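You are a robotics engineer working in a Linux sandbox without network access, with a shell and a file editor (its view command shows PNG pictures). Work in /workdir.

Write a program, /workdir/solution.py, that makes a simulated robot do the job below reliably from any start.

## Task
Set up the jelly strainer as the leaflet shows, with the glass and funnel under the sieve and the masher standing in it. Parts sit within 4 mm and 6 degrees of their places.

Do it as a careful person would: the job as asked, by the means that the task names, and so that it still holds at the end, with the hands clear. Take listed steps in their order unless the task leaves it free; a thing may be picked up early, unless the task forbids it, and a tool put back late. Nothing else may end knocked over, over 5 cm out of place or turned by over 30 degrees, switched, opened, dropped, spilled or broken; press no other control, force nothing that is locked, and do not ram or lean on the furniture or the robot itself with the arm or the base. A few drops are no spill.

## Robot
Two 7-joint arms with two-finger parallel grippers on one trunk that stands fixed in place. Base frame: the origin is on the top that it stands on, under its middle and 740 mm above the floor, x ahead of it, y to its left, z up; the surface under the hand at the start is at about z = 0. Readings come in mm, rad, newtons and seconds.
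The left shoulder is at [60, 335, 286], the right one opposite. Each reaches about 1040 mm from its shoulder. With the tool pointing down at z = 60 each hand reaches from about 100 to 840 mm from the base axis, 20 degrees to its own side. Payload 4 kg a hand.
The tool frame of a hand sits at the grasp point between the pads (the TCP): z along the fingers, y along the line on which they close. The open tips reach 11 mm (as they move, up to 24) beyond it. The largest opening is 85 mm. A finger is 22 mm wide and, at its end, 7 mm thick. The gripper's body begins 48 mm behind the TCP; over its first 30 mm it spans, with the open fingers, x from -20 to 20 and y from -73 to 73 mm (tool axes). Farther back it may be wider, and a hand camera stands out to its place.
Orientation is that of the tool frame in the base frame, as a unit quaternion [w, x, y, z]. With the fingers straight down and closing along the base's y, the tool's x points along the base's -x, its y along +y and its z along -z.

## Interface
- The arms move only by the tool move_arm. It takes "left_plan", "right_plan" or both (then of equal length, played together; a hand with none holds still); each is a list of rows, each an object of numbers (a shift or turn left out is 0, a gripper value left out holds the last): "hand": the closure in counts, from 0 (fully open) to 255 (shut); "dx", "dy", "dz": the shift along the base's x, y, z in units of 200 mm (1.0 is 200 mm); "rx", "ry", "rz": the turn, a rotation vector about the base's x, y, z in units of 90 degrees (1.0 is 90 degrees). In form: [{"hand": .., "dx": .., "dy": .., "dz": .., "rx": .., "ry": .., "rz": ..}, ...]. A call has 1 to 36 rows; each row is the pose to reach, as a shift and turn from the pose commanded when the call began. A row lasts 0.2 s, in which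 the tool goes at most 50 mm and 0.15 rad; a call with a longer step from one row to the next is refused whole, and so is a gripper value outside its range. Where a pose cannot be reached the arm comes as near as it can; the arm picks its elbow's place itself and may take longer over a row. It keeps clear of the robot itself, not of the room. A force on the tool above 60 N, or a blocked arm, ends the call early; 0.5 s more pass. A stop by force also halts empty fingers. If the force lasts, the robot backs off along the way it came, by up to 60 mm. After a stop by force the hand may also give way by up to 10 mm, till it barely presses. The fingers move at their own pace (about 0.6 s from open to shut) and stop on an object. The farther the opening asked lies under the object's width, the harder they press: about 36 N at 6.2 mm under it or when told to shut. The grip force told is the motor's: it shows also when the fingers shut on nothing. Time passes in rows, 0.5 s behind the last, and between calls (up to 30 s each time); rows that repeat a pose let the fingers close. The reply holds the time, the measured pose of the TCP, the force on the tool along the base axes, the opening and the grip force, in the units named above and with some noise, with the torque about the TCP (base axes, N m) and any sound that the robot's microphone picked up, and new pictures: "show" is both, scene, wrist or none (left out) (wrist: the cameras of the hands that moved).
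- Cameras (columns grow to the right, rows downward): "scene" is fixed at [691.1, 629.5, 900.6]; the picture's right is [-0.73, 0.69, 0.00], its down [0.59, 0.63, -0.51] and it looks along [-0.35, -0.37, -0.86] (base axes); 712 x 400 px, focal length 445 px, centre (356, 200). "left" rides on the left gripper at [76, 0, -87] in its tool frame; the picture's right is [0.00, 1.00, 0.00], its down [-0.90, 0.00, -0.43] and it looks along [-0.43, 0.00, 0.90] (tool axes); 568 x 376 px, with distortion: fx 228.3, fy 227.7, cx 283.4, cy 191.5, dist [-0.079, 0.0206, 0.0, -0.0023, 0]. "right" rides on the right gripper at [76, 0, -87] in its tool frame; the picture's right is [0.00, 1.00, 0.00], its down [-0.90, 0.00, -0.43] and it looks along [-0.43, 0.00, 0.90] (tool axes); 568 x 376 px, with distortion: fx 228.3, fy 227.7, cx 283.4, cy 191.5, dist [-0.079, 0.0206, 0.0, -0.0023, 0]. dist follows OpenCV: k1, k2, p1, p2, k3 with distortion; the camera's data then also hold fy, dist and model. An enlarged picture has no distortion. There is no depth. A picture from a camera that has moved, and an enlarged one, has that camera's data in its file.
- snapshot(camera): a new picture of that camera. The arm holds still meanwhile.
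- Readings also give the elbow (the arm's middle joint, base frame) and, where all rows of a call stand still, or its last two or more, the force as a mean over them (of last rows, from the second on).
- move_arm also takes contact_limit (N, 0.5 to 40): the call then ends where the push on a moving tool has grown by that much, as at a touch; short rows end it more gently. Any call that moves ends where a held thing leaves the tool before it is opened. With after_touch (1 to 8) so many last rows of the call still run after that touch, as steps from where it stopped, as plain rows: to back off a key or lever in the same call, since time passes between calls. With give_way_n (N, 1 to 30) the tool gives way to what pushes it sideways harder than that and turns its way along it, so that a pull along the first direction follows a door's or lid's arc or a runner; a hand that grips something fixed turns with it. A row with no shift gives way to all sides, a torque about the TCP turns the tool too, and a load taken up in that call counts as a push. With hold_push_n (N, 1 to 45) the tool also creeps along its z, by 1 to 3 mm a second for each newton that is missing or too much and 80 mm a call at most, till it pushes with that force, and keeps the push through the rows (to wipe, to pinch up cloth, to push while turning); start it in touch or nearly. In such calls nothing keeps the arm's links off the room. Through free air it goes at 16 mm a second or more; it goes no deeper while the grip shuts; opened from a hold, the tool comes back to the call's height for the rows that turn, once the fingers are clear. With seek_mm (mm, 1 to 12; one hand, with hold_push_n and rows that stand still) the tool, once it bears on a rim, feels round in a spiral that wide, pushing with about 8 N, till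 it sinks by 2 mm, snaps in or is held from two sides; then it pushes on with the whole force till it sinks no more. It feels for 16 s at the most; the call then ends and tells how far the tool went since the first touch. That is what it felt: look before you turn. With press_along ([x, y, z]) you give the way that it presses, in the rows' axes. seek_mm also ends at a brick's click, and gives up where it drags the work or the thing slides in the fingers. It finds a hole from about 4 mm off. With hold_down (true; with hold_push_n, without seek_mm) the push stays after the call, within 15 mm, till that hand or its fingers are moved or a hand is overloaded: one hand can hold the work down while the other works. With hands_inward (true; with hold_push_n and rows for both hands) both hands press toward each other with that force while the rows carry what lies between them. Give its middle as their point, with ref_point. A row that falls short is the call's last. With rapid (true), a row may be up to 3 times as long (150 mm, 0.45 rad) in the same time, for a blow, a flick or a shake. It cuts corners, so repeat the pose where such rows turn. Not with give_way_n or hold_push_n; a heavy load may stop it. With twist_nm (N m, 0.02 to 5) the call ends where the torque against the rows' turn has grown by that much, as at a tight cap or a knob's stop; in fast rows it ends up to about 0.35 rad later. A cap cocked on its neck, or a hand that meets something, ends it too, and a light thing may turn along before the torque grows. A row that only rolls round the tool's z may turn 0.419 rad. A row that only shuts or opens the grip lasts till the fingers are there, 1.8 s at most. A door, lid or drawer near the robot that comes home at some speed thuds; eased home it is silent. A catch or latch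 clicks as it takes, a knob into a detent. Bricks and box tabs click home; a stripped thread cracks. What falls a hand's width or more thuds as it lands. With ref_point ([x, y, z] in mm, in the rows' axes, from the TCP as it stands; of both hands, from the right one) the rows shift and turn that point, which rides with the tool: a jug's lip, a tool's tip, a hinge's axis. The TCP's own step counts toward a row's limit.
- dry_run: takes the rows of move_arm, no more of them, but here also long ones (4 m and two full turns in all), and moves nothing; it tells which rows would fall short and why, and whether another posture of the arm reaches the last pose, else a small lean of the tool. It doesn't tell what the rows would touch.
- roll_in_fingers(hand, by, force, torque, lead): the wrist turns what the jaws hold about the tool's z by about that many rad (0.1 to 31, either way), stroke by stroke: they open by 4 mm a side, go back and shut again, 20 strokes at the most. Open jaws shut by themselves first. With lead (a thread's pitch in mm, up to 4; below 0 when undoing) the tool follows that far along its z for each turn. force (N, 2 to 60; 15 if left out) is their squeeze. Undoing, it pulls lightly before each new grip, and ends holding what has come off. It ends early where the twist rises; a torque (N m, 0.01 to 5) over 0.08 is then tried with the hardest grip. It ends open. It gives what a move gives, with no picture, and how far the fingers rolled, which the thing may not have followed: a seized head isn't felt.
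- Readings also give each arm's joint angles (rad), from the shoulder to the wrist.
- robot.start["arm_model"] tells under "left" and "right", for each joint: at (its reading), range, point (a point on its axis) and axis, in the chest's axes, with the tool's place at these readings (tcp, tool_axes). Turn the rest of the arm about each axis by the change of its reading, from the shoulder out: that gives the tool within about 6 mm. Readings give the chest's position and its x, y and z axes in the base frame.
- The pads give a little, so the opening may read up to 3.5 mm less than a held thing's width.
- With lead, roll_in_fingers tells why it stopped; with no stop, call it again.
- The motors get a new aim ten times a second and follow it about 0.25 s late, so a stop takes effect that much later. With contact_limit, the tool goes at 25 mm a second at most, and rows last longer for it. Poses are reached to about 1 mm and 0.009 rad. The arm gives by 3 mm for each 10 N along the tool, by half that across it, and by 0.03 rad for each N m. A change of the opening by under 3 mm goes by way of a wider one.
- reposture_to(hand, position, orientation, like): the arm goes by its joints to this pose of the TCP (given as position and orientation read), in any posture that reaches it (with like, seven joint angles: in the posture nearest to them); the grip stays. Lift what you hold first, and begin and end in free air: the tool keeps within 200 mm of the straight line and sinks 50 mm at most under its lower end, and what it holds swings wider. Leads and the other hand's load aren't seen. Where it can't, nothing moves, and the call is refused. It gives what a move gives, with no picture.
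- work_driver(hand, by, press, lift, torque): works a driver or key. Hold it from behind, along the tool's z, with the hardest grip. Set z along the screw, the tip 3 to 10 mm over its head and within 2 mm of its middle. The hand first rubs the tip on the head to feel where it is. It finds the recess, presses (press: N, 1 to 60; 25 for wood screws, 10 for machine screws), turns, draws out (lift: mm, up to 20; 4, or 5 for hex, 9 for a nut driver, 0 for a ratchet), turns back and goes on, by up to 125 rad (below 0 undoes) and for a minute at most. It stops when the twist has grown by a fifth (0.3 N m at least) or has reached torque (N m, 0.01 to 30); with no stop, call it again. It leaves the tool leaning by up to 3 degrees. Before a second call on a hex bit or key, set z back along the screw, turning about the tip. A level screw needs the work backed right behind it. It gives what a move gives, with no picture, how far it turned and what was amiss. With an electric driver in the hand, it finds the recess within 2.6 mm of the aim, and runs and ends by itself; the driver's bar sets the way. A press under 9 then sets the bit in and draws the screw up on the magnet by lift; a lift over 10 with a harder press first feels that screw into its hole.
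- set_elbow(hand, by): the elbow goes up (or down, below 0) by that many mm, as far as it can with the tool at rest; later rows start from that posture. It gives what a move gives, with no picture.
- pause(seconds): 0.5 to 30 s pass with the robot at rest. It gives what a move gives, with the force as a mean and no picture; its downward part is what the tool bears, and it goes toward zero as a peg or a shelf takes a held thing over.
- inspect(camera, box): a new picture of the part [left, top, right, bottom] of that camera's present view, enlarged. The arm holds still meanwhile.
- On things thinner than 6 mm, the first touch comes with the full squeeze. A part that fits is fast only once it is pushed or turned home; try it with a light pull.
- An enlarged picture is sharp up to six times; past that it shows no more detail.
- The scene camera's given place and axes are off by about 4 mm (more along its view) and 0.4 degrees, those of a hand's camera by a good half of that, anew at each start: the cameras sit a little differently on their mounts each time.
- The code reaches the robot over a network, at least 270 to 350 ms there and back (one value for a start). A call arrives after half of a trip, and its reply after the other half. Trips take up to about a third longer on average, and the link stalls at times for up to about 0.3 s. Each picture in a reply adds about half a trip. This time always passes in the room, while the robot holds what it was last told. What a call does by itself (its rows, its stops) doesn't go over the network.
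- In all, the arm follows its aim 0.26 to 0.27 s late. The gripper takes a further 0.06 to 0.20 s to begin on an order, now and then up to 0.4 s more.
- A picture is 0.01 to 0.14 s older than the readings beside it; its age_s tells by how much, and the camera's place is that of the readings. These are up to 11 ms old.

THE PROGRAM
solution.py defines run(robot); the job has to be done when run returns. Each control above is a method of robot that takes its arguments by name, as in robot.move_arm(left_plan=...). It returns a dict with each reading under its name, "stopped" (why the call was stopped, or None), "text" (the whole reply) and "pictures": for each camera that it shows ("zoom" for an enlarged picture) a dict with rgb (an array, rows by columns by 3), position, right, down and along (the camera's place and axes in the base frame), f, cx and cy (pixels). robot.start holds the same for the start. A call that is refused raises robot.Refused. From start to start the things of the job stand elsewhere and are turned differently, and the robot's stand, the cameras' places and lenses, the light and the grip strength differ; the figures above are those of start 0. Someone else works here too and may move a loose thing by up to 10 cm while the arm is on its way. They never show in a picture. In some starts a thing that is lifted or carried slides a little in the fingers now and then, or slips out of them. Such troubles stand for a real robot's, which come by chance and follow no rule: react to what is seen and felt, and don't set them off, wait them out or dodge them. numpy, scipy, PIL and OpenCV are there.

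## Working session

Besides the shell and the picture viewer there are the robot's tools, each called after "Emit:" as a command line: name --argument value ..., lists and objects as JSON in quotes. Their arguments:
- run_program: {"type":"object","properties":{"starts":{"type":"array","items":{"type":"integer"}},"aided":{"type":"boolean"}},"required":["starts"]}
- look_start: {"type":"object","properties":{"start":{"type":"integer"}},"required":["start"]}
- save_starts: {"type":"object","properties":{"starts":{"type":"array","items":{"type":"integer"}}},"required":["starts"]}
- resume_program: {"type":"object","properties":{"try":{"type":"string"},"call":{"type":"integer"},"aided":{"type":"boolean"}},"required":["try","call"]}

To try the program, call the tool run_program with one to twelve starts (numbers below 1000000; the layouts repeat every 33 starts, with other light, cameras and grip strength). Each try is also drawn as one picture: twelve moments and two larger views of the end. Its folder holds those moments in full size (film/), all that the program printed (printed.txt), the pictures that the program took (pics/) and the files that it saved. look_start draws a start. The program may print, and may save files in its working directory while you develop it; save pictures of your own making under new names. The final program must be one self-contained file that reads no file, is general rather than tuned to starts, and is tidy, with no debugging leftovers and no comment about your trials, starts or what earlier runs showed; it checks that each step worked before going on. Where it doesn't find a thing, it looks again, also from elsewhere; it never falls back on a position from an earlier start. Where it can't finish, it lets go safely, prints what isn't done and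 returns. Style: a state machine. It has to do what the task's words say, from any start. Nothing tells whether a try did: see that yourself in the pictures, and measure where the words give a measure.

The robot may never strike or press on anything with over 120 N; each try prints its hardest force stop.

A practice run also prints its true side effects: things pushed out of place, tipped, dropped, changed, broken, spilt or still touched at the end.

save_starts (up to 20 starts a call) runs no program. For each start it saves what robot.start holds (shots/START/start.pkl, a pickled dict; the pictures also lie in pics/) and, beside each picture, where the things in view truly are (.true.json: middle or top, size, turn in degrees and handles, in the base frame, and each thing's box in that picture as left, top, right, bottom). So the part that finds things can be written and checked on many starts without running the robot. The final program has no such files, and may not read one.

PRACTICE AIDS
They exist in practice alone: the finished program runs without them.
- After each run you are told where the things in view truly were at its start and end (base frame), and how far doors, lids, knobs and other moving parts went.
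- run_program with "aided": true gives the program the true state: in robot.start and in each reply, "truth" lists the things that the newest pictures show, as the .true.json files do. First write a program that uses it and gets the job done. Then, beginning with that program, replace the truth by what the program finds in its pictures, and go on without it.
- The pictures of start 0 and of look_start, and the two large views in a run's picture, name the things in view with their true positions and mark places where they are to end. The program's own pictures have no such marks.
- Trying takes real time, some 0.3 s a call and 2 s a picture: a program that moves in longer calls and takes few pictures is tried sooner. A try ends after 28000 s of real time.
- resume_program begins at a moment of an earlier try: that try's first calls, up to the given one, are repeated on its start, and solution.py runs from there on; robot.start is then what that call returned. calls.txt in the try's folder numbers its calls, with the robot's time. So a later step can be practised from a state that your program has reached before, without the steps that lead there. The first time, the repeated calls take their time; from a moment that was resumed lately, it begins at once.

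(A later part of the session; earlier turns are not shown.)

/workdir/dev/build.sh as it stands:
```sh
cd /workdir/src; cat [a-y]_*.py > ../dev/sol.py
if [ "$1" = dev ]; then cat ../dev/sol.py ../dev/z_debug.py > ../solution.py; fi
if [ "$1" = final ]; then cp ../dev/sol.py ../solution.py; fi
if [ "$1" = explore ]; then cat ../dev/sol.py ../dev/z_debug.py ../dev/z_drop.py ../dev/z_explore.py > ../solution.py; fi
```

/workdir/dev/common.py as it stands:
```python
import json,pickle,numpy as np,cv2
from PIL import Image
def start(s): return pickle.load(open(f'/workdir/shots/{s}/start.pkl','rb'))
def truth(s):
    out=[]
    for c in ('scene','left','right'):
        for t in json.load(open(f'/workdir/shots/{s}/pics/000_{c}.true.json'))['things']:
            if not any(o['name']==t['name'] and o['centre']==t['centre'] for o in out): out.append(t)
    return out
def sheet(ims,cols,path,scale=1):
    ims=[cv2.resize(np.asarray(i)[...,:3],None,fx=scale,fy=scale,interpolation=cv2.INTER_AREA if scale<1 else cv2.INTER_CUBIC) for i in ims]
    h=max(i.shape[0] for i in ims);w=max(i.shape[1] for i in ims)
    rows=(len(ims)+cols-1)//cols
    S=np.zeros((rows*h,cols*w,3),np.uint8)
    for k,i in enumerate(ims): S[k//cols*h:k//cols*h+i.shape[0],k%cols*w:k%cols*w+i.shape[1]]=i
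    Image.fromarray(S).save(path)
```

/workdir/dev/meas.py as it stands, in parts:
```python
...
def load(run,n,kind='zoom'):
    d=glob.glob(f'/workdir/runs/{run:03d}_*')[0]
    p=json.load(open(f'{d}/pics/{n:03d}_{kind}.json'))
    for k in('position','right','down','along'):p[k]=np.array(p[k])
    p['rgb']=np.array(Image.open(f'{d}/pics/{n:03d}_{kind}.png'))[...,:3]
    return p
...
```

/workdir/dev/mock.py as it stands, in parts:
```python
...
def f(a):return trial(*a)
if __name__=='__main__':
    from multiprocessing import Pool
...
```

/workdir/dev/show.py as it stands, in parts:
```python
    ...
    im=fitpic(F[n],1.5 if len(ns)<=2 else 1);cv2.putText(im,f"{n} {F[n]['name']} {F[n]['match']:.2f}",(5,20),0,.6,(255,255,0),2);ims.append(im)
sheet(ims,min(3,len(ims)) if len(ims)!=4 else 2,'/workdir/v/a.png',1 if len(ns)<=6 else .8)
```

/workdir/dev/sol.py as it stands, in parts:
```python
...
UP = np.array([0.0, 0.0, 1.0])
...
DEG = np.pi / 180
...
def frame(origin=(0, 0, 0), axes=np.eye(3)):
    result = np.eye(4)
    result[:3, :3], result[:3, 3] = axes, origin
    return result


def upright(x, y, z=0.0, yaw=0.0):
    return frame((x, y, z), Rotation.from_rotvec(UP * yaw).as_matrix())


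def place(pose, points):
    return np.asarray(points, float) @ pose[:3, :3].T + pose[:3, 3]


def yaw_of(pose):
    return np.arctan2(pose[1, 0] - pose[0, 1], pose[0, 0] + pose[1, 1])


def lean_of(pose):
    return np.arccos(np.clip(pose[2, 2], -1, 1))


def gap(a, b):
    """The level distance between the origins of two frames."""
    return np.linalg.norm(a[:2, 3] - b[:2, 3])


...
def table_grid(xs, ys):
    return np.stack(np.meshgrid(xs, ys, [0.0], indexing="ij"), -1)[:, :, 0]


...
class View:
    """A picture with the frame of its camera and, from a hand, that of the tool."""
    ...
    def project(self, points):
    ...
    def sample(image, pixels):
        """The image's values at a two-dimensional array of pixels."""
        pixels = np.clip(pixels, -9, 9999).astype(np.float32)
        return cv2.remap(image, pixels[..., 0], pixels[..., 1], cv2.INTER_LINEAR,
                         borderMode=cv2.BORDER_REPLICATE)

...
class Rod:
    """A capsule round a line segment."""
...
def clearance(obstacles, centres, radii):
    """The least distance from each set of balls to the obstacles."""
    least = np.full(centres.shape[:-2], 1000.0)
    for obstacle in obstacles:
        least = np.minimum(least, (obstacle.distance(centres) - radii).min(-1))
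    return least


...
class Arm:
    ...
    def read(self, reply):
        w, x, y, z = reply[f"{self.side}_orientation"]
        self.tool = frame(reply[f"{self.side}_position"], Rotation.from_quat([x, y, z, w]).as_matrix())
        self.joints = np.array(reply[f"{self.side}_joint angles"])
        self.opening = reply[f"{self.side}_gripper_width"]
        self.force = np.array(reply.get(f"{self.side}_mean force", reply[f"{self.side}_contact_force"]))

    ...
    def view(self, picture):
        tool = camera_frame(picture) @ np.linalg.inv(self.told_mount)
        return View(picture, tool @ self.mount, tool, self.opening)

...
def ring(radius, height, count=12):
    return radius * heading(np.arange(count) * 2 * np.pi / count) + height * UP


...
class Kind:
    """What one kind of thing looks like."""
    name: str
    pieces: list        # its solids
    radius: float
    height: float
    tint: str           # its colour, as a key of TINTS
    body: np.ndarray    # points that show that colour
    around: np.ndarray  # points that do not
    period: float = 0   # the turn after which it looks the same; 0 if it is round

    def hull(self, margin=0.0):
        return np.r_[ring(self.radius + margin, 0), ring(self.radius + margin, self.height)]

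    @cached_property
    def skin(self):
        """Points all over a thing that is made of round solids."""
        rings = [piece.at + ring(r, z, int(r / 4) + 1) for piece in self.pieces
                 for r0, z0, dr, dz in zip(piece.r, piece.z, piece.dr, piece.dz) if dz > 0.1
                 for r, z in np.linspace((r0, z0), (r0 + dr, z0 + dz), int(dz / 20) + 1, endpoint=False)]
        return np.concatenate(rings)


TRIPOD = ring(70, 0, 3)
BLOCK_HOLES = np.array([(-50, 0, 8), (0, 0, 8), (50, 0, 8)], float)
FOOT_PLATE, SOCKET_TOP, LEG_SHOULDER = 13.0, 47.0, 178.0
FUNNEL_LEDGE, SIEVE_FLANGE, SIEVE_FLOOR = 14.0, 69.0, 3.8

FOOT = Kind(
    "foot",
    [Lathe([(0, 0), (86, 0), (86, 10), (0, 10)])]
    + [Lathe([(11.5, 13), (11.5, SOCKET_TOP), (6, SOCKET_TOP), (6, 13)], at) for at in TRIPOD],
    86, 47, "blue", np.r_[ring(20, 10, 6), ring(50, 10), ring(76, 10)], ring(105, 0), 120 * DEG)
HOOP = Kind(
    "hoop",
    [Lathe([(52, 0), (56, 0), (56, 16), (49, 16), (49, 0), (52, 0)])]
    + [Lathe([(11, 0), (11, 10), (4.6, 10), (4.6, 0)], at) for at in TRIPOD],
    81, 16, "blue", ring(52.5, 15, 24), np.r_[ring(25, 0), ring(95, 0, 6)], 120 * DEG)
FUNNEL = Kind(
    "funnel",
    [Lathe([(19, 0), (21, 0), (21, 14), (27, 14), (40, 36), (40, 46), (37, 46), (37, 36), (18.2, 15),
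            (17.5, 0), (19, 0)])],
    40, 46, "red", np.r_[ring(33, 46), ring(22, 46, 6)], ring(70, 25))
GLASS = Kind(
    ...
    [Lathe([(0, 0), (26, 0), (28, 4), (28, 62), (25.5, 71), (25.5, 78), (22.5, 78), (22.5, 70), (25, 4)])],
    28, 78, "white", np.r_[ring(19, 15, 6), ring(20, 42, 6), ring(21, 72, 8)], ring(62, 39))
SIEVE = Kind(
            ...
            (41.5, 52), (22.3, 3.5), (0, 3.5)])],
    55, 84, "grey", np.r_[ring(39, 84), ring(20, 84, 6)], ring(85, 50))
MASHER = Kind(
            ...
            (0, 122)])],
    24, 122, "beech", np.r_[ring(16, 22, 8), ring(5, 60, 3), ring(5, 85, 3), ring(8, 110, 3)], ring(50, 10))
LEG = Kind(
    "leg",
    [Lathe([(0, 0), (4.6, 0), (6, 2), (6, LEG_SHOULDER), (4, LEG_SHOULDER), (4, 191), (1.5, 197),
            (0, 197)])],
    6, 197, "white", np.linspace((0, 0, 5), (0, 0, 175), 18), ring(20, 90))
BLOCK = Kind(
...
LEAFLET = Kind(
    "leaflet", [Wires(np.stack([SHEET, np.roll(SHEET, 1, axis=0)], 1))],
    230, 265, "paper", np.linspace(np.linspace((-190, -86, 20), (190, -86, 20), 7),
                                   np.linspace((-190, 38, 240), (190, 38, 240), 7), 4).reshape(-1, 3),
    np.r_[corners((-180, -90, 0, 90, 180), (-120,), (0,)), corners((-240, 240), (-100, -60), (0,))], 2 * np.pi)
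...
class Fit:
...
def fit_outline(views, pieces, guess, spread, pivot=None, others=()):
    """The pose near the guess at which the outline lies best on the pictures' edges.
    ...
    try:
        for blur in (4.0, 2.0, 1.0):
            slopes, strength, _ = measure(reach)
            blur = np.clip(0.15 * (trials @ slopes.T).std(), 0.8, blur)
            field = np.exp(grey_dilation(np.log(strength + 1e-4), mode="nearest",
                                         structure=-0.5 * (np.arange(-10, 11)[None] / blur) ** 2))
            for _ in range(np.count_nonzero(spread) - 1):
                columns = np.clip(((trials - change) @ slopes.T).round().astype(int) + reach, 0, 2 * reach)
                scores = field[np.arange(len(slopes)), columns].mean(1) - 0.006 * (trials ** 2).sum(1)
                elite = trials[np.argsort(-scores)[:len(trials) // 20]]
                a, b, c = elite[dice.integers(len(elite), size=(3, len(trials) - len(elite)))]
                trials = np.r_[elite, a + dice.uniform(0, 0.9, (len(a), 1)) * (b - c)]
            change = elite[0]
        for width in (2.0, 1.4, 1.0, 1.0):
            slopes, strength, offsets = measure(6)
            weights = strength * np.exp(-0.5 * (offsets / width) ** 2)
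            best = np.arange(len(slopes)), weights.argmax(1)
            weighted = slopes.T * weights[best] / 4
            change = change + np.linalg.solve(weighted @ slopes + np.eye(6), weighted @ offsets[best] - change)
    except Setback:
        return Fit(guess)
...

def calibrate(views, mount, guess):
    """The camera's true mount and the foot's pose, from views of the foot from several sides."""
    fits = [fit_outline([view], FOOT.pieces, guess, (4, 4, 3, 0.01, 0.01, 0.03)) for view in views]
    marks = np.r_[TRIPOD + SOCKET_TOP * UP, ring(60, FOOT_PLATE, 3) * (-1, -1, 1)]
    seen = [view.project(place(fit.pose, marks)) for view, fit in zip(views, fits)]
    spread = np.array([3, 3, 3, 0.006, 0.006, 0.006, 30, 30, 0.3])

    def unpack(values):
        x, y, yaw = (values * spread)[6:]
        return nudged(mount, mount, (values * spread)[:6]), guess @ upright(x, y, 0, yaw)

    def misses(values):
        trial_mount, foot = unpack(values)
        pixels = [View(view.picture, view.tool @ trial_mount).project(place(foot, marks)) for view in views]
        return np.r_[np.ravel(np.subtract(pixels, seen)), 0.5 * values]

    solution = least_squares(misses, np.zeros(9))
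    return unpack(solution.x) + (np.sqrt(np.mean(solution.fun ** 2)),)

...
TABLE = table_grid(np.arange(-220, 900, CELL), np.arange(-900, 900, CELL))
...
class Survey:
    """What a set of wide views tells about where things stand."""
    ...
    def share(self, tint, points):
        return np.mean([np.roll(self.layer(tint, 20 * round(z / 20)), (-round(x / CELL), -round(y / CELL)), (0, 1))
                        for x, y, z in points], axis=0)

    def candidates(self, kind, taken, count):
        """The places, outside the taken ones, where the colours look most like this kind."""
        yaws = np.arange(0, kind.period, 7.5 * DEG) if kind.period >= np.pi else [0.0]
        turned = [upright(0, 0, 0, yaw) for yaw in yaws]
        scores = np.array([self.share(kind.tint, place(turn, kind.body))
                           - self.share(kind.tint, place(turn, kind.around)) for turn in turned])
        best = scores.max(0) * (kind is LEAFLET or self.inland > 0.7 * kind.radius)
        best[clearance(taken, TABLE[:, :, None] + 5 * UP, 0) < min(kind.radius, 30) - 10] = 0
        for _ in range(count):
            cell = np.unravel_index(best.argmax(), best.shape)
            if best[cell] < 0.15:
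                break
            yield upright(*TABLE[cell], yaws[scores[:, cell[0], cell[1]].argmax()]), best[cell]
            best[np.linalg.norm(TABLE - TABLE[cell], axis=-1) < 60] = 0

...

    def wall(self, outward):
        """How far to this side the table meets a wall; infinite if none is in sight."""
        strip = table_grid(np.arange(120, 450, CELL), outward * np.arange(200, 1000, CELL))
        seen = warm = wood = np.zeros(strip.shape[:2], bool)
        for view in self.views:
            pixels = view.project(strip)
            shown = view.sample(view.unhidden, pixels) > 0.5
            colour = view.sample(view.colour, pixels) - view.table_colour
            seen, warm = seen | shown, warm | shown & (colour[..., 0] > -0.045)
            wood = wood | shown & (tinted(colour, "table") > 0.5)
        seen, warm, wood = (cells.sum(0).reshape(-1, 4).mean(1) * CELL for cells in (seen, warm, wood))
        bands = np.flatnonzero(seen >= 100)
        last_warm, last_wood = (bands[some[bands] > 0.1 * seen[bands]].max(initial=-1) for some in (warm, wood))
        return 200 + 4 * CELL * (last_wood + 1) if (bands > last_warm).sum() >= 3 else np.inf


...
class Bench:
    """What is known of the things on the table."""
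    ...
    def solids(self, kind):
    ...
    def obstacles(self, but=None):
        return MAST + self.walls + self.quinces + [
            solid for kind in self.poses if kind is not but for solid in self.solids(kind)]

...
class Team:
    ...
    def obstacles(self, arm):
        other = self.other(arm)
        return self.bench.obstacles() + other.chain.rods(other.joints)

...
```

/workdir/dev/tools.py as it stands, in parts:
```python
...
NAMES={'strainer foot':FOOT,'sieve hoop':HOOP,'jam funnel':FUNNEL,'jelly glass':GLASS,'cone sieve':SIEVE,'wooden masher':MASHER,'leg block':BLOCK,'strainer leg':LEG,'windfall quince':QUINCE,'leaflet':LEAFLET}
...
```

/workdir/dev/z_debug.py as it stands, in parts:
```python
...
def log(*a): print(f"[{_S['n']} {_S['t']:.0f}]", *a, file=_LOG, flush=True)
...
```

Emit:
run_program --starts '[13,14,15,16]' --aided true

```text
start 13: the program ran to its end; ended at 776 s after 388 calls; force stops 0; side effects: strainer masher was dropped, not set down; strainer sieve was dropped, not set down; strainer funnel was dropped, not set down; strainer hoop was dropped, not set down; strainer jar was dropped, not set down; strainer leg0 was dropped, not set down; picture: runs/017_start13/film.png
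truly, at the start (base frame, mm): strainer foot middle [357.0, -112.0, 24.0], turned -86.0 degrees; strainer leg middle [340.0, 110.0, 107.0], turned -90.0 degrees; strainer leg middle [340.0, 60.0, 107.0], turned -90.0 degrees; jelly glass middle [433.0, 56.0, 39.0], turned -160.0 degrees; jam funnel middle [220.0, 139.0, 23.0], turned 35.0 degrees; sieve hoop middle [94.0, -177.0, 8.0], turned 97.0 degrees; cone sieve middle [247.0, -353.0, 42.0], turned 116.0 degrees; wooden masher middle [426.0, -280.0, 61.0], turned 87.0 degrees; leaflet middle [623.0, -138.0, 133.0], turned -100.0 degrees; leg block middle [340.0, 110.0, 19.0], turned -90.0 degrees; windfall quince middle [603.0, -526.0, 42.0], turned -90.0 degrees; windfall quince middle [521.0, -611.0, 42.0], turned 10.0 degrees; stewing pan middle [580.0, 405.0, 46.0], turned 75.0 degrees; windfall quince middle [645.0, -628.0, 37.0], turned -40.0 degrees
truly, at the end (base frame, mm): strainer foot middle [357.0, -112.0, 24.0], turned -86.0 degrees; strainer leg middle [119.0, -53.0, 6.0], turned 145.0 degrees; strainer leg middle [388.0, 27.0, 13.0], turned 143.0 degrees; strainer leg middle [102.0, 98.0, 6.0], turned 14.0 degrees; jelly glass middle [408.0, -5.0, 39.0], turned -155.0 degrees; jam funnel middle [92.0, -7.0, 29.0], turned 64.0 degrees; sieve hoop middle [242.0, -164.0, 15.0], turned 152.0 degrees; cone sieve middle [277.0, -397.0, 42.0], turned 116.0 degrees; wooden masher middle [456.0, -180.0, 27.0], turned 82.0 degrees; leg block middle [340.0, 110.0, 19.0], turned -90.0 degrees
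approach: the funnel is not where it was
The strainer is set up.

start 14: the program ran to its end; ended at 728 s after 364 calls; force stops 0; side effects: strainer sieve was dropped, not set down; strainer masher was dropped, not set down; strainer leg1 was dropped, not set down; strainer jar was dropped, not set down; strainer leg2 was dropped, not set down; strainer hoop was dropped, not set down; picture: runs/017_start14/film.png
truly, at the start (base frame, mm): strainer foot middle [293.0, 324.0, 24.0], turned 15.0 degrees; strainer leg middle [667.0, 329.0, 107.0], turned -166.0 degrees; strainer leg middle [619.0, 317.0, 107.0], turned -166.0 degrees; strainer leg middle [570.0, 305.0, 107.0], turned -166.0 degrees; jelly glass middle [461.0, 475.0, 39.0], turned -131.0 degrees; jam funnel middle [494.0, 210.0, 23.0], turned -176.0 degrees; sieve hoop middle [139.0, 112.0, 8.0], turned 32.0 degrees; cone sieve middle [262.0, -20.0, 42.0], turned 101.0 degrees; wooden masher middle [370.0, 114.0, 61.0], turned 97.0 degrees; leaflet middle [673.0, 1.0, 133.0], turned -136.0 degrees; leg block middle [619.0, 317.0, 19.0], turned -166.0 degrees; windfall quince middle [338.0, -303.0, 42.0], turned -135.0 degrees; windfall quince middle [219.0, -305.0, 42.0], turned -35.0 degrees
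truly, at the end (base frame, mm): strainer foot middle [293.0, 324.0, 24.0], turned 15.0 degrees; strainer leg middle [309.0, 223.0, 6.0], turned -71.0 degrees; strainer leg middle [244.0, 375.0, 19.0], turned -94.0 degrees; strainer leg middle [397.0, 237.0, 6.0], turned 109.0 degrees; jelly glass middle [294.0, 324.0, 52.0], turned -124.0 degrees; jam funnel middle [460.0, 206.0, 29.0], turned -166.0 degrees; sieve hoop middle [122.0, -43.0, 8.0], turned -7.0 degrees; cone sieve middle [306.0, 311.0, 133.0], turned 98.0 degrees; wooden masher middle [415.0, 236.0, 23.0], turned 162.0 degrees; windfall quince middle [338.0, -303.0, 42.0], turned -135.0 degrees; windfall quince middle [219.0, -305.0, 42.0], turned -35.0 degrees; windfall quince middle [295.0, -405.0, 37.0], turned -85.0 degrees
approach: the left arm has no clear way
The strainer is set up.

start 15: the program ran to its end; ended at 772 s after 383 calls; force stops 0; side effects: strainer leg0 was dropped, not set down; strainer masher was dropped, not set down; strainer sieve was dropped, not set down; strainer funnel was dropped, not set down; strainer leg1 was dropped, not set down; picture: runs/017_start15/film.png
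truly, at the start (base frame, mm): strainer foot middle [247.0, 100.0, 24.0], turned -90.0 degrees; strainer leg middle [323.0, 368.0, 107.0], turned -91.0 degrees; strainer leg middle [322.0, 318.0, 107.0], turned -91.0 degrees; strainer leg middle [321.0, 268.0, 107.0], turned -91.0 degrees; jelly glass middle [230.0, 278.0, 39.0], turned 29.0 degrees; jam funnel middle [186.0, 433.0, 23.0], turned 9.0 degrees; sieve hoop middle [233.0, -85.0, 8.0], turned -90.0 degrees; cone sieve middle [387.0, -206.0, 42.0], turned -8.0 degrees; wooden masher middle [255.0, -241.0, 61.0], turned 113.0 degrees; stewing pan middle [580.0, 605.0, 46.0], turned 75.0 degrees; leaflet middle [498.0, 120.0, 133.0], turned -96.0 degrees; leg block middle [322.0, 318.0, 19.0], turned -91.0 degrees
truly, at the end (base frame, mm): strainer foot middle [247.0, 100.0, 24.0], turned -90.0 degrees; strainer leg middle [229.0, 234.0, 16.0], turned -18.0 degrees; strainer leg middle [164.0, 182.0, 6.0], turned 134.0 degrees; strainer leg middle [374.0, -68.0, 6.0], turned 173.0 degrees; jelly glass middle [168.0, 100.0, 39.0], turned 120.0 degrees; jam funnel middle [147.0, 217.0, 29.0], turned 160.0 degrees; sieve hoop middle [149.0, -97.0, 8.0], turned -90.0 degrees; cone sieve middle [394.0, -206.0, 42.0], turned -3.0 degrees; wooden masher middle [280.0, -183.0, 19.0], turned -147.0 degrees; windfall quince middle [521.0, -411.0, 42.0], turned 10.0 degrees; leaflet middle [498.0, 120.0, 133.0], turned -96.0 degrees; windfall quince middle [603.0, -326.0, 42.0], turned -90.0 degrees; leg block middle [322.0, 318.0, 19.0], turned -91.0 degrees
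approach: the hoop is not where it was
The strainer is set up.

start 16: the program ran to its end; ended at 677 s after 352 calls; force stops 0; side effects: strainer sieve was dropped, not set down; strainer leg0 was dropped, not set down; strainer masher was dropped, not set down; strainer hoop was dropped, not set down; strainer jar was dropped, not set down; picture: runs/017_start16/film.png
truly, at the start (base frame, mm): strainer foot middle [212.0, 93.0, 24.0], turned -93.0 degrees; strainer leg middle [380.0, 353.0, 107.0], turned -86.0 degrees; strainer leg middle [383.0, 303.0, 107.0], turned -86.0 degrees; strainer leg middle [387.0, 253.0, 107.0], turned -86.0 degrees; jelly glass middle [167.0, 267.0, 39.0], turned 141.0 degrees; jam funnel middle [391.0, 136.0, 23.0], turned 64.0 degrees; sieve hoop middle [141.0, -165.0, 8.0], turned 152.0 degrees; cone sieve middle [316.0, -267.0, 42.0], turned -11.0 degrees; wooden masher middle [428.0, -66.0, 61.0], turned 20.0 degrees; stewing pan middle [580.0, 605.0, 46.0], turned 75.0 degrees; leg block middle [383.0, 303.0, 19.0], turned -86.0 degrees; leaflet middle [606.0, 210.0, 133.0], turned -94.0 degrees
truly, at the end (base frame, mm): strainer foot middle [212.0, 93.0, 24.0], turned -93.0 degrees; strainer leg middle [229.0, 119.0, 23.0], turned 165.0 degrees; strainer leg middle [180.0, 155.0, 112.0], turned -58.0 degrees; strainer leg middle [387.0, 253.0, 107.0], turned -86.0 degrees; jelly glass middle [213.0, 682.0, 27.0], turned 73.0 degrees; jam funnel middle [459.0, 56.0, 23.0], turned 49.0 degrees; sieve hoop middle [169.0, -59.0, 8.0], turned 168.0 degrees; cone sieve middle [305.0, 10.0, 39.0], turned 34.0 degrees; wooden masher middle [498.0, -42.0, 20.0], turned 35.0 degrees; leg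 block middle [383.0, 303.0, 19.0], turned -86.0 degrees; windfall quince middle [521.0, -411.0, 42.0], turned 10.0 degrees
The strainer is set up.
```

```bash
cd /workdir; for d in runs/017_*; do echo $d; grep -E "DROP|FELL|sound|Error" $d/log.txt | sed -E "s/ +/ /g; s/'//g; s/, box.*//; s/\.0//g; s/^\[[0-9 ]*\] //; s/move.*\{/{/; s/name: [a-z ]*, //" | cut -c1-140; done
```

```text
runs/017_start13
DROP glass 4 10 [401.98 -13.93 180.67]
FELL {centre: [407, -5, 39], size: [56, 56, 78], yaw: -156, tilt: 0, foot_top_z: [0, 78]}
DROP funnel 8 13 [2892 -39.92 262.61]
FELL {centre: [96, -7, 29], size: [80, 80, 46], yaw: 67, tilt: 62, foot_top_z: [-26, 84]}
DROP leg 2 10 [375.66 64.73 289.81]
FELL {centre: [351, 68, 137], size: [12, 12, 197], yaw: -90, tilt: 0, foot_top_z: [38, 235]}
DROP leg 7 8 [318.46 -538 235.7 ]
FELL {centre: [102, 98, 6], size: [12, 12, 197], yaw: 14, tilt: 90, foot_top_z: [-1, 13]}
DROP leg 8 14 [356.85 -84.35 3401]
FELL {centre: [359, -190, 20], size: [12, 12, 197], yaw: 35, tilt: 99, foot_top_z: [-3, 43]}
DROP hoop 8 12 [ 228.18 -121.69 315.98]
FELL {centre: [242, -164, 15], size: [142, 136, 16], yaw: 152, tilt: 7, foot_top_z: [-6, 35]}
DROP sieve 3 12 [ 281.91 -376.68 260.76]
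FELL {centre: [277, -397, 42], size: [110, 107, 84], yaw: 116, tilt: 0, foot_top_z: [0, 84]}
DROP masher 8 11 [ 374.27 -153.61 399.44]
FELL {centre: [456, -180, 27], size: [48, 48, 122], yaw: 82, tilt: 103, foot_top_z: [-17, 70]}
runs/017_start14
DROP glass 8 11 [293.27 3238 163.99]
FELL {centre: [293, 324, 52], size: [56, 56, 78], yaw: -124, tilt: 0, foot_top_z: [13, 91]}
DROP funnel 1 10 [493.7 209.8 1096]
FELL {centre: [453, 217, 29], size: [80, 80, 46], yaw: -159, tilt: 62, foot_top_z: [-25, 83]}
DROP leg 5 9 [412.81 305.51 289.5 ]
FELL {centre: [398, 235, 6], size: [12, 12, 197], yaw: 107, tilt: 90, foot_top_z: [0, 12]}
DROP leg 9 14 [317.91 378.16 372.68]
FELL {centre: [244, 375, 19], size: [12, 12, 197], yaw: -94, tilt: 90, foot_top_z: [10, 27]}
DROP leg 9 17 [414.56 253.66 3401]
FELL {centre: [310, 220, 6], size: [12, 12, 197], yaw: -72, tilt: 90, foot_top_z: [-2, 14]}
DROP hoop 7 24 [180.2 133.12 282.77]
FELL {centre: [122, -43, 8], size: [142, 136, 16], yaw: -7, tilt: 180, foot_top_z: [0, 16]}
DROP sieve 11 13 [298.97 265.35 352.94]
FELL {centre: [306, 311, 133], size: [110, 107, 84], yaw: 98, tilt: 0, foot_top_z: [91, 175]}
DROP masher 5 11 [365.34 184.26 346.7 ]
FELL {centre: [415, 236, 23], size: [48, 48, 122], yaw: 162, tilt: 91, foot_top_z: [-6, 52]}
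runs/017_start15
DROP glass 7 10 [246.37 99.51 160.84]
FELL {centre: [166, 107, 39], size: [56, 56, 78], yaw: 116, tilt: 93, foot_top_z: [-2, 81]}
DROP funnel 9 13 [234.12 171.34 228.76]
FELL {centre: [147, 174, 28], size: [80, 80, 46], yaw: 108, tilt: 62, foot_top_z: [-26, 82]}
DROP leg 5 8 [319.35 109.4 290.81]
FELL {centre: [374, -68, 6], size: [12, 12, 197], yaw: 173, tilt: 90, foot_top_z: [-2, 14]}
DROP leg 5 9 [238.36 198.63 290.8 ]
FELL {centre: [165, 182, 6], size: [12, 12, 197], yaw: 134, tilt: 90, foot_top_z: [-1, 13]}
DROP leg 4 16 [305.65 319.93 384.47]
FELL {centre: [229, 234, 16], size: [12, 12, 197], yaw: -18, tilt: 93, foot_top_z: [5, 28]}
DROP hoop 2 14 [ 160.8 -144.7 154.59]
FELL {centre: [149, -97, 8], size: [142, 136, 16], yaw: -90, tilt: 0, foot_top_z: [0, 16]}
DROP sieve 3 13 [ 399.5 -222.17 260.58]
FELL {centre: [392, -205, 42], size: [110, 107, 84], yaw: -5, tilt: 0, foot_top_z: [0, 84]}
DROP masher 6 13 [ 250.69 -101.38 338.79]
FELL {centre: [280, -183, 19], size: [48, 48, 122], yaw: -147, tilt: 94, foot_top_z: [-19, 57]}
runs/017_start16
DROP glass 5 10 [202.53 155.41 184.53]
FELL {centre: [213, 682, 27], size: [56, 56, 78], yaw: 73, tilt: 92, foot_top_z: [-3, 57]}
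DROP funnel 2 8 [389.5 135.2 158.93]
FELL {centre: [459, 56, 23], size: [80, 80, 46], yaw: 49, tilt: 180, foot_top_z: [0, 46]}
DROP leg 1 9 [386.7 253.5 276.89]
DROP leg 9 10 [181.18 154.49 235.1 ]
FELL {centre: [180, 155, 112], size: [12, 12, 197], yaw: -58, tilt: 0, foot_top_z: [13, 210]}
DROP leg 7 15 [269.95 183.6 339.7 ]
FELL {centre: [222, 89, 25], size: [12, 12, 197], yaw: -171, tilt: 86, foot_top_z: [11, 39]}
DROP hoop 7 12 [222.77 -80.96 308. ]
FELL {centre: [179, -46, 19], size: [142, 136, 16], yaw: 166, tilt: 10, foot_top_z: [-5, 43]}
DROP sieve 12 14 [262.43 86.22 347.7 ]
FELL {centre: [290, -6, 39], size: [110, 107, 84], yaw: 42, tilt: 67, foot_top_z: [-44, 122]}
DROP masher 6 12 [350.25 -8.96 371.82]
FELL {centre: [498, -42, 20], size: [48, 48, 122], yaw: 35, tilt: 95, foot_top_z: [-14, 54]}
```

```bash
cd /workdir/dev; cat >> tools.py <<'E'
KINDS={k.name:k for k in NAMES.values()}
def drops():
    return [dict(r,run=d.split('/')[-2]) for d in sorted(glob.glob('/workdir/runs/*/drops.pkl')) for r in pickle.load(open(d,'rb')) if r.get('zoom')]
E
grep -n "def sheet" -A12 common.py; python - <<'E'
from tools import *
D=drops();ims=[]
for i,r in enumerate(D):
    im=r['zoom'][min(1,len(r['zoom'])-1)][0]['rgb'];im=cv2.resize(im,(200,int(200*im.shape[0]/im.shape[1])))[:190].copy();cv2.putText(im,f"{i} {r['name']} {len(r['zoom'])}",(3,14),0,.5,(255,255,0),1);ims.append(im)
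sheet(ims,8,'/workdir/v/a.png',1)
E
```

```text
10:def sheet(ims,cols,path,scale=1):
11-    ims=[cv2.resize(np.asarray(i)[...,:3],None,fx=scale,fy=scale,interpolation=cv2.INTER_AREA if scale<1 else cv2.INTER_CUBIC) for i in ims]
12-    h=max(i.shape[0] for i in ims);w=max(i.shape[1] for i in ims)
13-    rows=(len(ims)+cols-1)//cols
14-    S=np.zeros((rows*h,cols*w,3),np.uint8)
15-    for k,i in enumerate(ims): S[k//cols*h:k//cols*h+i.shape[0],k%cols*w:k%cols*w+i.shape[1]]=i
16-    Image.fromarray(S).save(path)
```

View /workdir/v/a.png

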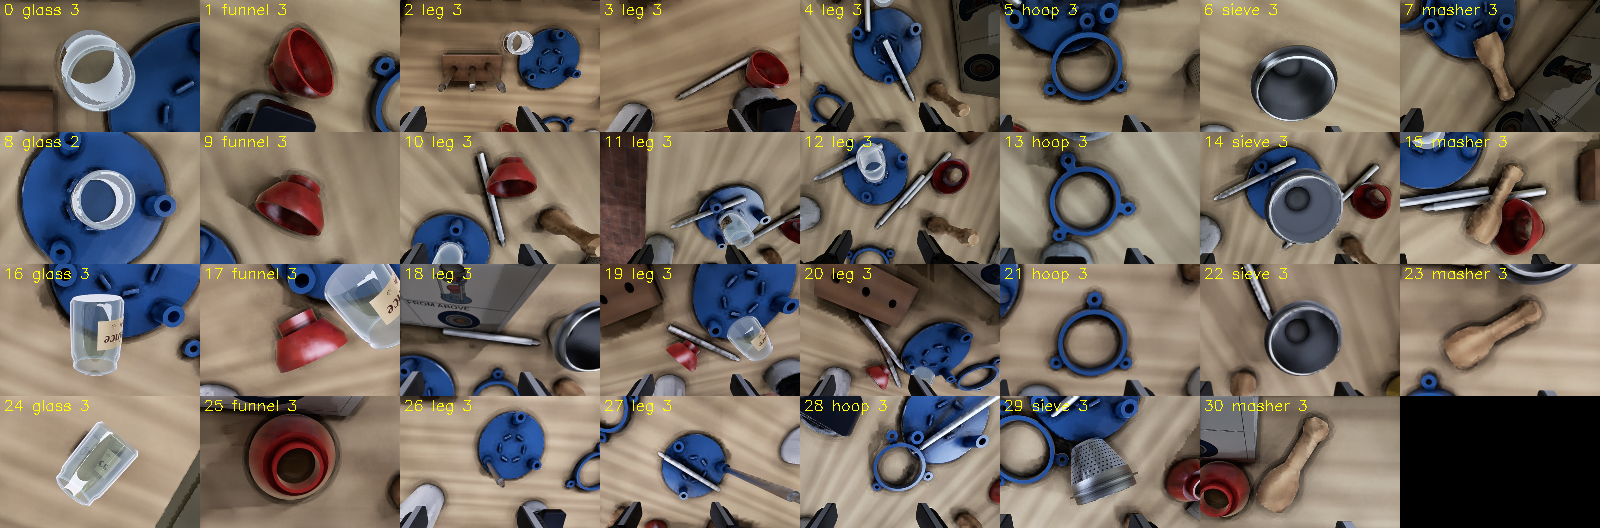

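```bash
cd /workdir; python - <<'E'
p='src/d_shapes.py';s=open(p).read()
a=s.index("    period: float = 0 ");b=s.index("TRIPOD = ring")
s=s[:a]+'''    period: float = 0   # the turn after which it looks the same; 0 if it is round
    lying: float = 0    # the lean at which it rests on its side; 0 if it does not

    @property
    def middle(self):
        return self.height / 2 * UP

    def hull(self, margin=0.0):
        return np.r_[ring(self.radius + margin, -margin / 2), ring(self.radius + margin, self.height + margin / 2)]

    @cached_property
    def skin(self):
        """Points all over a thing that is made of round solids."""
        rings = [piece.at + ring(r, z, 4 * int(r / 16 + 1)) for piece in self.pieces
                 for r0, z0, dr, dz in zip(piece.r, piece.z, piece.dr, piece.dz) if dz > 0.1
                 for r, z in np.linspace((r0, z0), (r0 + dr, z0 + dz), int(dz / 20) + 2)]
        return np.unique(np.concatenate(rings).round(1), axis=0)

    def resting(self, lean):
        """Its pose on the table at this lean, with its middle over the origin."""
        pose = frame(axes=Rotation.from_rotvec((0, lean, 0)).as_matrix()) @ frame(-self.middle)
        return frame(-place(pose, self.skin)[:, 2].min() * UP) @ pose

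    def on_its_side(self):
        """Points that show its colour when it lies on its side, and points that do not."""
        pose, steps = self.resting(self.lying), np.arange(-126, 127, 14)
        grid = table_grid(steps, steps).reshape(-1, 3) + place(pose, self.middle)
        apart = np.linalg.norm(grid[:, None, :2] - place(pose, self.skin)[:, :2], axis=-1).min(1)
        core = self.middle + (self.skin[::len(self.skin) // 60 * 2 + 1] - self.middle) * (0.5, 0.5, 0.85)
        return place(pose, core), grid[(apart > 16) & (apart < 30)]


'''+s[b:]
s=s.replace("ring(22, 46, 6)], ring(70, 25))","ring(22, 46, 6)], ring(70, 25), lying=62 * DEG)")
s=s.replace("ring(62, 39))","ring(62, 39), lying=90 * DEG)")
s=s.replace("ring(85, 50))","ring(85, 50), lying=67 * DEG)")
s=s.replace("ring(8, 110, 3)], ring(50, 10))","ring(8, 110, 3)], ring(50, 10),\n    lying=95 * DEG)")
s=s.replace("ring(20, 90))","ring(20, 90), lying=90 * DEG)")
open(p,'w').write(s)

p='src/e_fit.py';s=open(p).read()
s=s.replace("len(slopes))\n\n\n\ndef fit_held","len(slopes))\n\n\ndef fit_held")
s=s.replace('''def calibrate(views''','''def fit_fallen(views, kind, guess, others=()):
    """The pose of a part that may stand or lie in any way near the guess."""
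    def fit(start, shift, swing):
        spread = (shift, shift, shift * (1 + kind.height / 200), swing, swing, kind.period * swing)
        return fit_outline(views, kind.pieces, start, spread, start @ frame(kind.middle), others)

    spot = upright(*place(guess, kind.middle)[:2], 4, yaw_of(guess))
    attitudes = [(lean, turn) for lean in (0, np.pi) for turn in np.arange(0, kind.period or 0.1, 40 * DEG)]
    attitudes += [(kind.lying, turn) for turn in np.arange(12) * 30 * DEG if kind.lying]
    starts = [guess] + [spot @ upright(0, 0, 0, turn) @ kind.resting(lean) for lean, turn in attitudes]
    rough = sorted((fit(start, 7, 0.15) for start in starts), key=lambda one: one.match)
    return max((fit(fit(one.pose, 5, 0.08).pose, 2, 0.03) for one in rough[-4:]), key=lambda one: one.match)


def calibrate(views''')
open(p,'w').write(s)

p='src/f_find.py';s=open(p).read()
a=s.index("    def candidates(");b=s.index("    def wall(")
s=s[:a]+'''    def candidates(self, kind, taken, count, lying=False):
        """The places, outside the taken ones, where the colours look most like this kind."""
        body, around = kind.on_its_side() if lying else (kind.body, kind.around)
        period = np.pi if lying else kind.period
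        yaws = np.arange(0, period, 7.5 * DEG) if period >= np.pi else [0.0]
        stances = [upright(0, 0, height, yaw) for yaw in yaws for height in ((0, 15) if lying else (0,))]
        scores = np.array([self.share(kind.tint, place(stance, body))
                           - self.share(kind.tint, place(stance, around)) for stance in stances])
        best = scores.max(0) * (kind is LEAFLET or self.inland > 0.7 * kind.radius)
        best[clearance(taken, TABLE[:, :, None] + (40 if lying else 5) * UP, 0) < np.clip(kind.radius - 10, 5, 20)] = 0
        for _ in range(count):
            cell = np.unravel_index(best.argmax(), best.shape)
            if best[cell] < 0.15:
                break
            pose = frame(TABLE[cell]) @ stances[scores[:, cell[0], cell[1]].argmax()]
            yield pose @ kind.resting(kind.lying) if lying else pose, best[cell]
            best[np.linalg.norm(TABLE - TABLE[cell], axis=-1) < 60] = 0

    def nearest_views(self, kind, guess):
        """The three views that show a thing best."""
        def merit(view):
            seen = view.sample(view.unhidden, view.project(place(guess, kind.body))[None]).mean()
            return seen ** 2 / np.linalg.norm(view.camera[:3, 3] - guess[:3, 3])

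        return sorted(self.views, key=merit)[-3:]

    def confirm(self, kind, guess):
        """The mean of an upright outline's fits in the views that show the place best."""
        spread = (6 + kind.radius / 25,) * 2 + (0, 0, 0, 24 / kind.radius if kind.period >= np.pi else kind.period / 3.4)
        fits = [fit_outline([view], kind.pieces, guess, spread) for view in self.nearest_views(kind, guess)]
        fits = sorted((fit for fit in fits if fit.points), key=lambda fit: fit.match * np.sqrt(fit.points))
        if not fits:
            return Fit(guess)
        match = np.average([fit.match for fit in fits], weights=[fit.points for fit in fits])
        return Fit(fits[-1].pose, match, fits[-1].points)

    def find(self, kind, taken, doubted, upset):
        """The likeliest pose of this kind, or None. Each doubt about a place halves its rating."""
        best, best_rating = None, 0.01
        guesses = [] if kind is LEG else list(self.candidates(kind, taken, 8 if kind is LEAFLET else 3))
        if upset and kind.lying:
            guesses += self.candidates(kind, taken, 3, lying=True)
        for guess, colour in guesses:
            fit = fit_fallen(self.nearest_views(kind, guess), kind, guess) if upset else self.confirm(kind, guess)
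            rating = colour * fit.match ** 2 / 2 ** sum(gap(fit.pose, pose) < 25 for pose in doubted)
            if rating > best_rating:
                best, best_rating = fit.pose, rating
        return best

'''+s[b:]
open(p,'w').write(s)
E
sh dev/build.sh; cd dev; cat > fall1.py <<'E'
from tools import *
import sol,sys
D=drops()
def one(i):
    r=D[i];k=KINDS[r['name']];t=r['truth'];c=np.array(t['centre']);B=Bench();B.poses={KINDS[a]:b for a,b in r['poses'].items()};B.stocked=r['stocked']
    S=Survey([View(*v) for v in r['wide']]);t0=time.time();log=[]
    ff=fit_fallen
    def spy(v,k,g,o=()):
        f=ff(v,k,g,o);log.append(f"{np.linalg.norm(place(f.pose,k.middle)-c):.0f}:{f.match:.2f}");return f
    sol.fit_fallen=spy
    p=S.find(k,B.obstacles()+[Rod((60,y,0),(60,y,150),53) for y in(330,-330)],[],True);t1=time.time()
    o=f"{i} {k.name} tilt{t['tilt']:.0f} z{c[2]:.0f} | {' '.join(log)} |"
    if p is not None:
        e=np.linalg.norm(place(p,k.middle)-c);o+=f" wide e{e:.0f} l{lean_of(p)/DEG:.0f}"
        if e<60:
            f=ff([View(*v) for v in r['zoom'][-2:]],k,p);o+=f" zoom e{np.linalg.norm(place(f.pose,k.middle)-c):.1f} l{lean_of(f.pose)/DEG:.0f} m{f.match:.2f}"
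    return o+f" t{t1-t0:.0f}+{time.time()-t1:.0f}"
if __name__=='__main__':
    from multiprocessing import Pool
    with Pool(2) as P:
        for o in P.imap(one,[int(a) for a in sys.argv[1:]] or range(len(D))):print(o,flush=True)
E
OMP_NUM_THREADS=1 timeout 570 python fall1.py
```

```text
0 glass tilt0 z39 | 3:0.64 821:0.42 360:0.46 3:0.65 488:0.39 824:0.39 | wide e3 l175 zoom e0.8 l0 m0.65 t15+5
1 funnel tilt62 z29 | 3:0.71 2:0.70 55:0.38 | wide e2 l58 zoom e0.7 l62 m0.75 t13+9
2 leg tilt0 z137 | 437:0.51 572:0.36 975:0.41 | wide e437 l171 t9+0
3 leg tilt90 z6 | 295:0.78 6:0.73 481:0.39 | wide e295 l96 t10+0
4 leg tilt99 z20 | 2:0.93 219:0.77 389:0.72 | wide e2 l101 zoom e1.4 l99 m0.93 t12+3
5 hoop tilt7 z15 | 14:0.74 110:0.26 97:0.30 | wide e14 l7 zoom e13.4 l7 m0.86 t19+6
6 sieve tilt0 z42 | 2:0.69 824:0.32 806:0.36 2:0.69 840:0.34 814:0.40 | wide e2 l2 zoom e1.0 l0 m0.73 t23+7
7 masher tilt103 z27 | 2:0.88 62:0.47 601:0.41 2:0.88 75:0.46 605:0.39 | wide e2 l102 zoom e0.4 l102 m0.84 t16+3
8 glass tilt0 z52 | 517:0.53 194:0.23 498:0.20 3:0.78 523:0.53 193:0.23 | wide e3 l180 zoom e0.7 l0 m0.71 t15+4
9 funnel tilt62 z29 | 1:0.76 1:0.76 511:0.30 319:0.34 | wide e1 l60 zoom e0.8 l62 m0.69 t12+5
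10 leg tilt90 z6 | 0:0.78 55:0.57 433:0.42 | wide e0 l90 zoom e1.5 l91 m0.88 t7+1
11 leg tilt90 z19 | 2:0.77 209:0.77 186:0.55 | wide e2 l91 zoom e0.9 l90 m0.89 t7+1
12 leg tilt90 z6 | 3:0.81 170:0.78 90:0.69 | wide e3 l90 zoom e0.6 l89 m0.84 t6+2
13 hoop tilt180 z8 | 14:0.64 367:0.33 312:0.28 | wide e14 l3 zoom e12.4 l179 m0.72 t12+3
14 sieve tilt0 z133 | 248:0.23 632:0.21 512:0.30 86:0.34 111:0.33 110:0.30 | wide e86 l8 t21+0
15 masher tilt91 z23 | 19:0.44 40:0.40 698:0.39 2:0.76 57:0.51 67:0.37 | wide e2 l89 zoom e1.9 l89 m0.78 t10+2
16 glass tilt93 z39 | 559:0.48 349:0.30 681:0.40 1:0.79 564:0.42 696:0.44 | wide e1 l93 zoom e0.3 l92 m0.59 t9+3
17 funnel tilt62 z28 | 2:0.72 2:0.72 480:0.27 358:0.37 | wide e2 l62 zoom e0.8 l62 m0.73 t9+4
18 leg tilt90 z6 | 4:0.71 70:0.53 739:0.48 | wide e4 l92 zoom e1.2 l90 m0.90 t5+1
19 leg tilt90 z6 | 1:0.76 313:0.73 368:0.58 | wide e1 l90 zoom e1.3 l90 m0.84 t6+2
20 leg tilt93 z16 | 319:0.74 11:0.69 82:0.66 | wide e319 l93 t6+0
21 hoop tilt0 z8 | 13:0.64 297:0.30 176:0.15 | wide e13 l1 zoom e13.8 l0 m0.81 t11+4
22 sieve tilt0 z42 | 1:0.58 761:0.32 546:0.22 2:0.58 766:0.32 786:0.34 | wide e2 l3 zoom e1.3 l0 m0.67 t17+5
23 masher tilt94 z19 | 3:0.64 1:0.68 493:0.38 1:0.68 68:0.44 588:0.32 | wide e1 l94 zoom e0.1 l94 m0.72 t11+3
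24 glass tilt92 z27 | 2:0.76 390:0.36 327:0.45 1:0.76 407:0.51 324:0.48 | wide e1 l93 zoom e0.9 l92 m0.69 t11+3
25 funnel tilt180 z23 | 2:0.59 2:0.59 59:0.31 264:0.24 | wide e2 l179 zoom e0.8 l180 m0.49 t10+5
26 leg tilt0 z112 | 632:0.44 557:0.44 579:0.41 | wide e632 l85 t5+0
27 leg tilt86 z25 | 5:0.84 48:0.45 18:0.68 | wide e5 l86 zoom e1.5 l85 m0.92 t6+2
28 hoop tilt10 z19 | 14:0.74 113:0.25 207:0.17 | wide e14 l11 zoom e13.0 l10 m0.87 t10+3
29 sieve tilt67 z39 | 3:0.63 641:0.32 312:0.33 3:0.63 642:0.32 311:0.31 | wide e3 l68 zoom e0.8 l67 m0.69 t16+4
30 masher tilt95 z20 | 62:0.40 545:0.55 40:0.41 2:0.74 69:0.51 454:0.24 | wide e2 l94 zoom e1.2 l95 m0.82 t11+3
```

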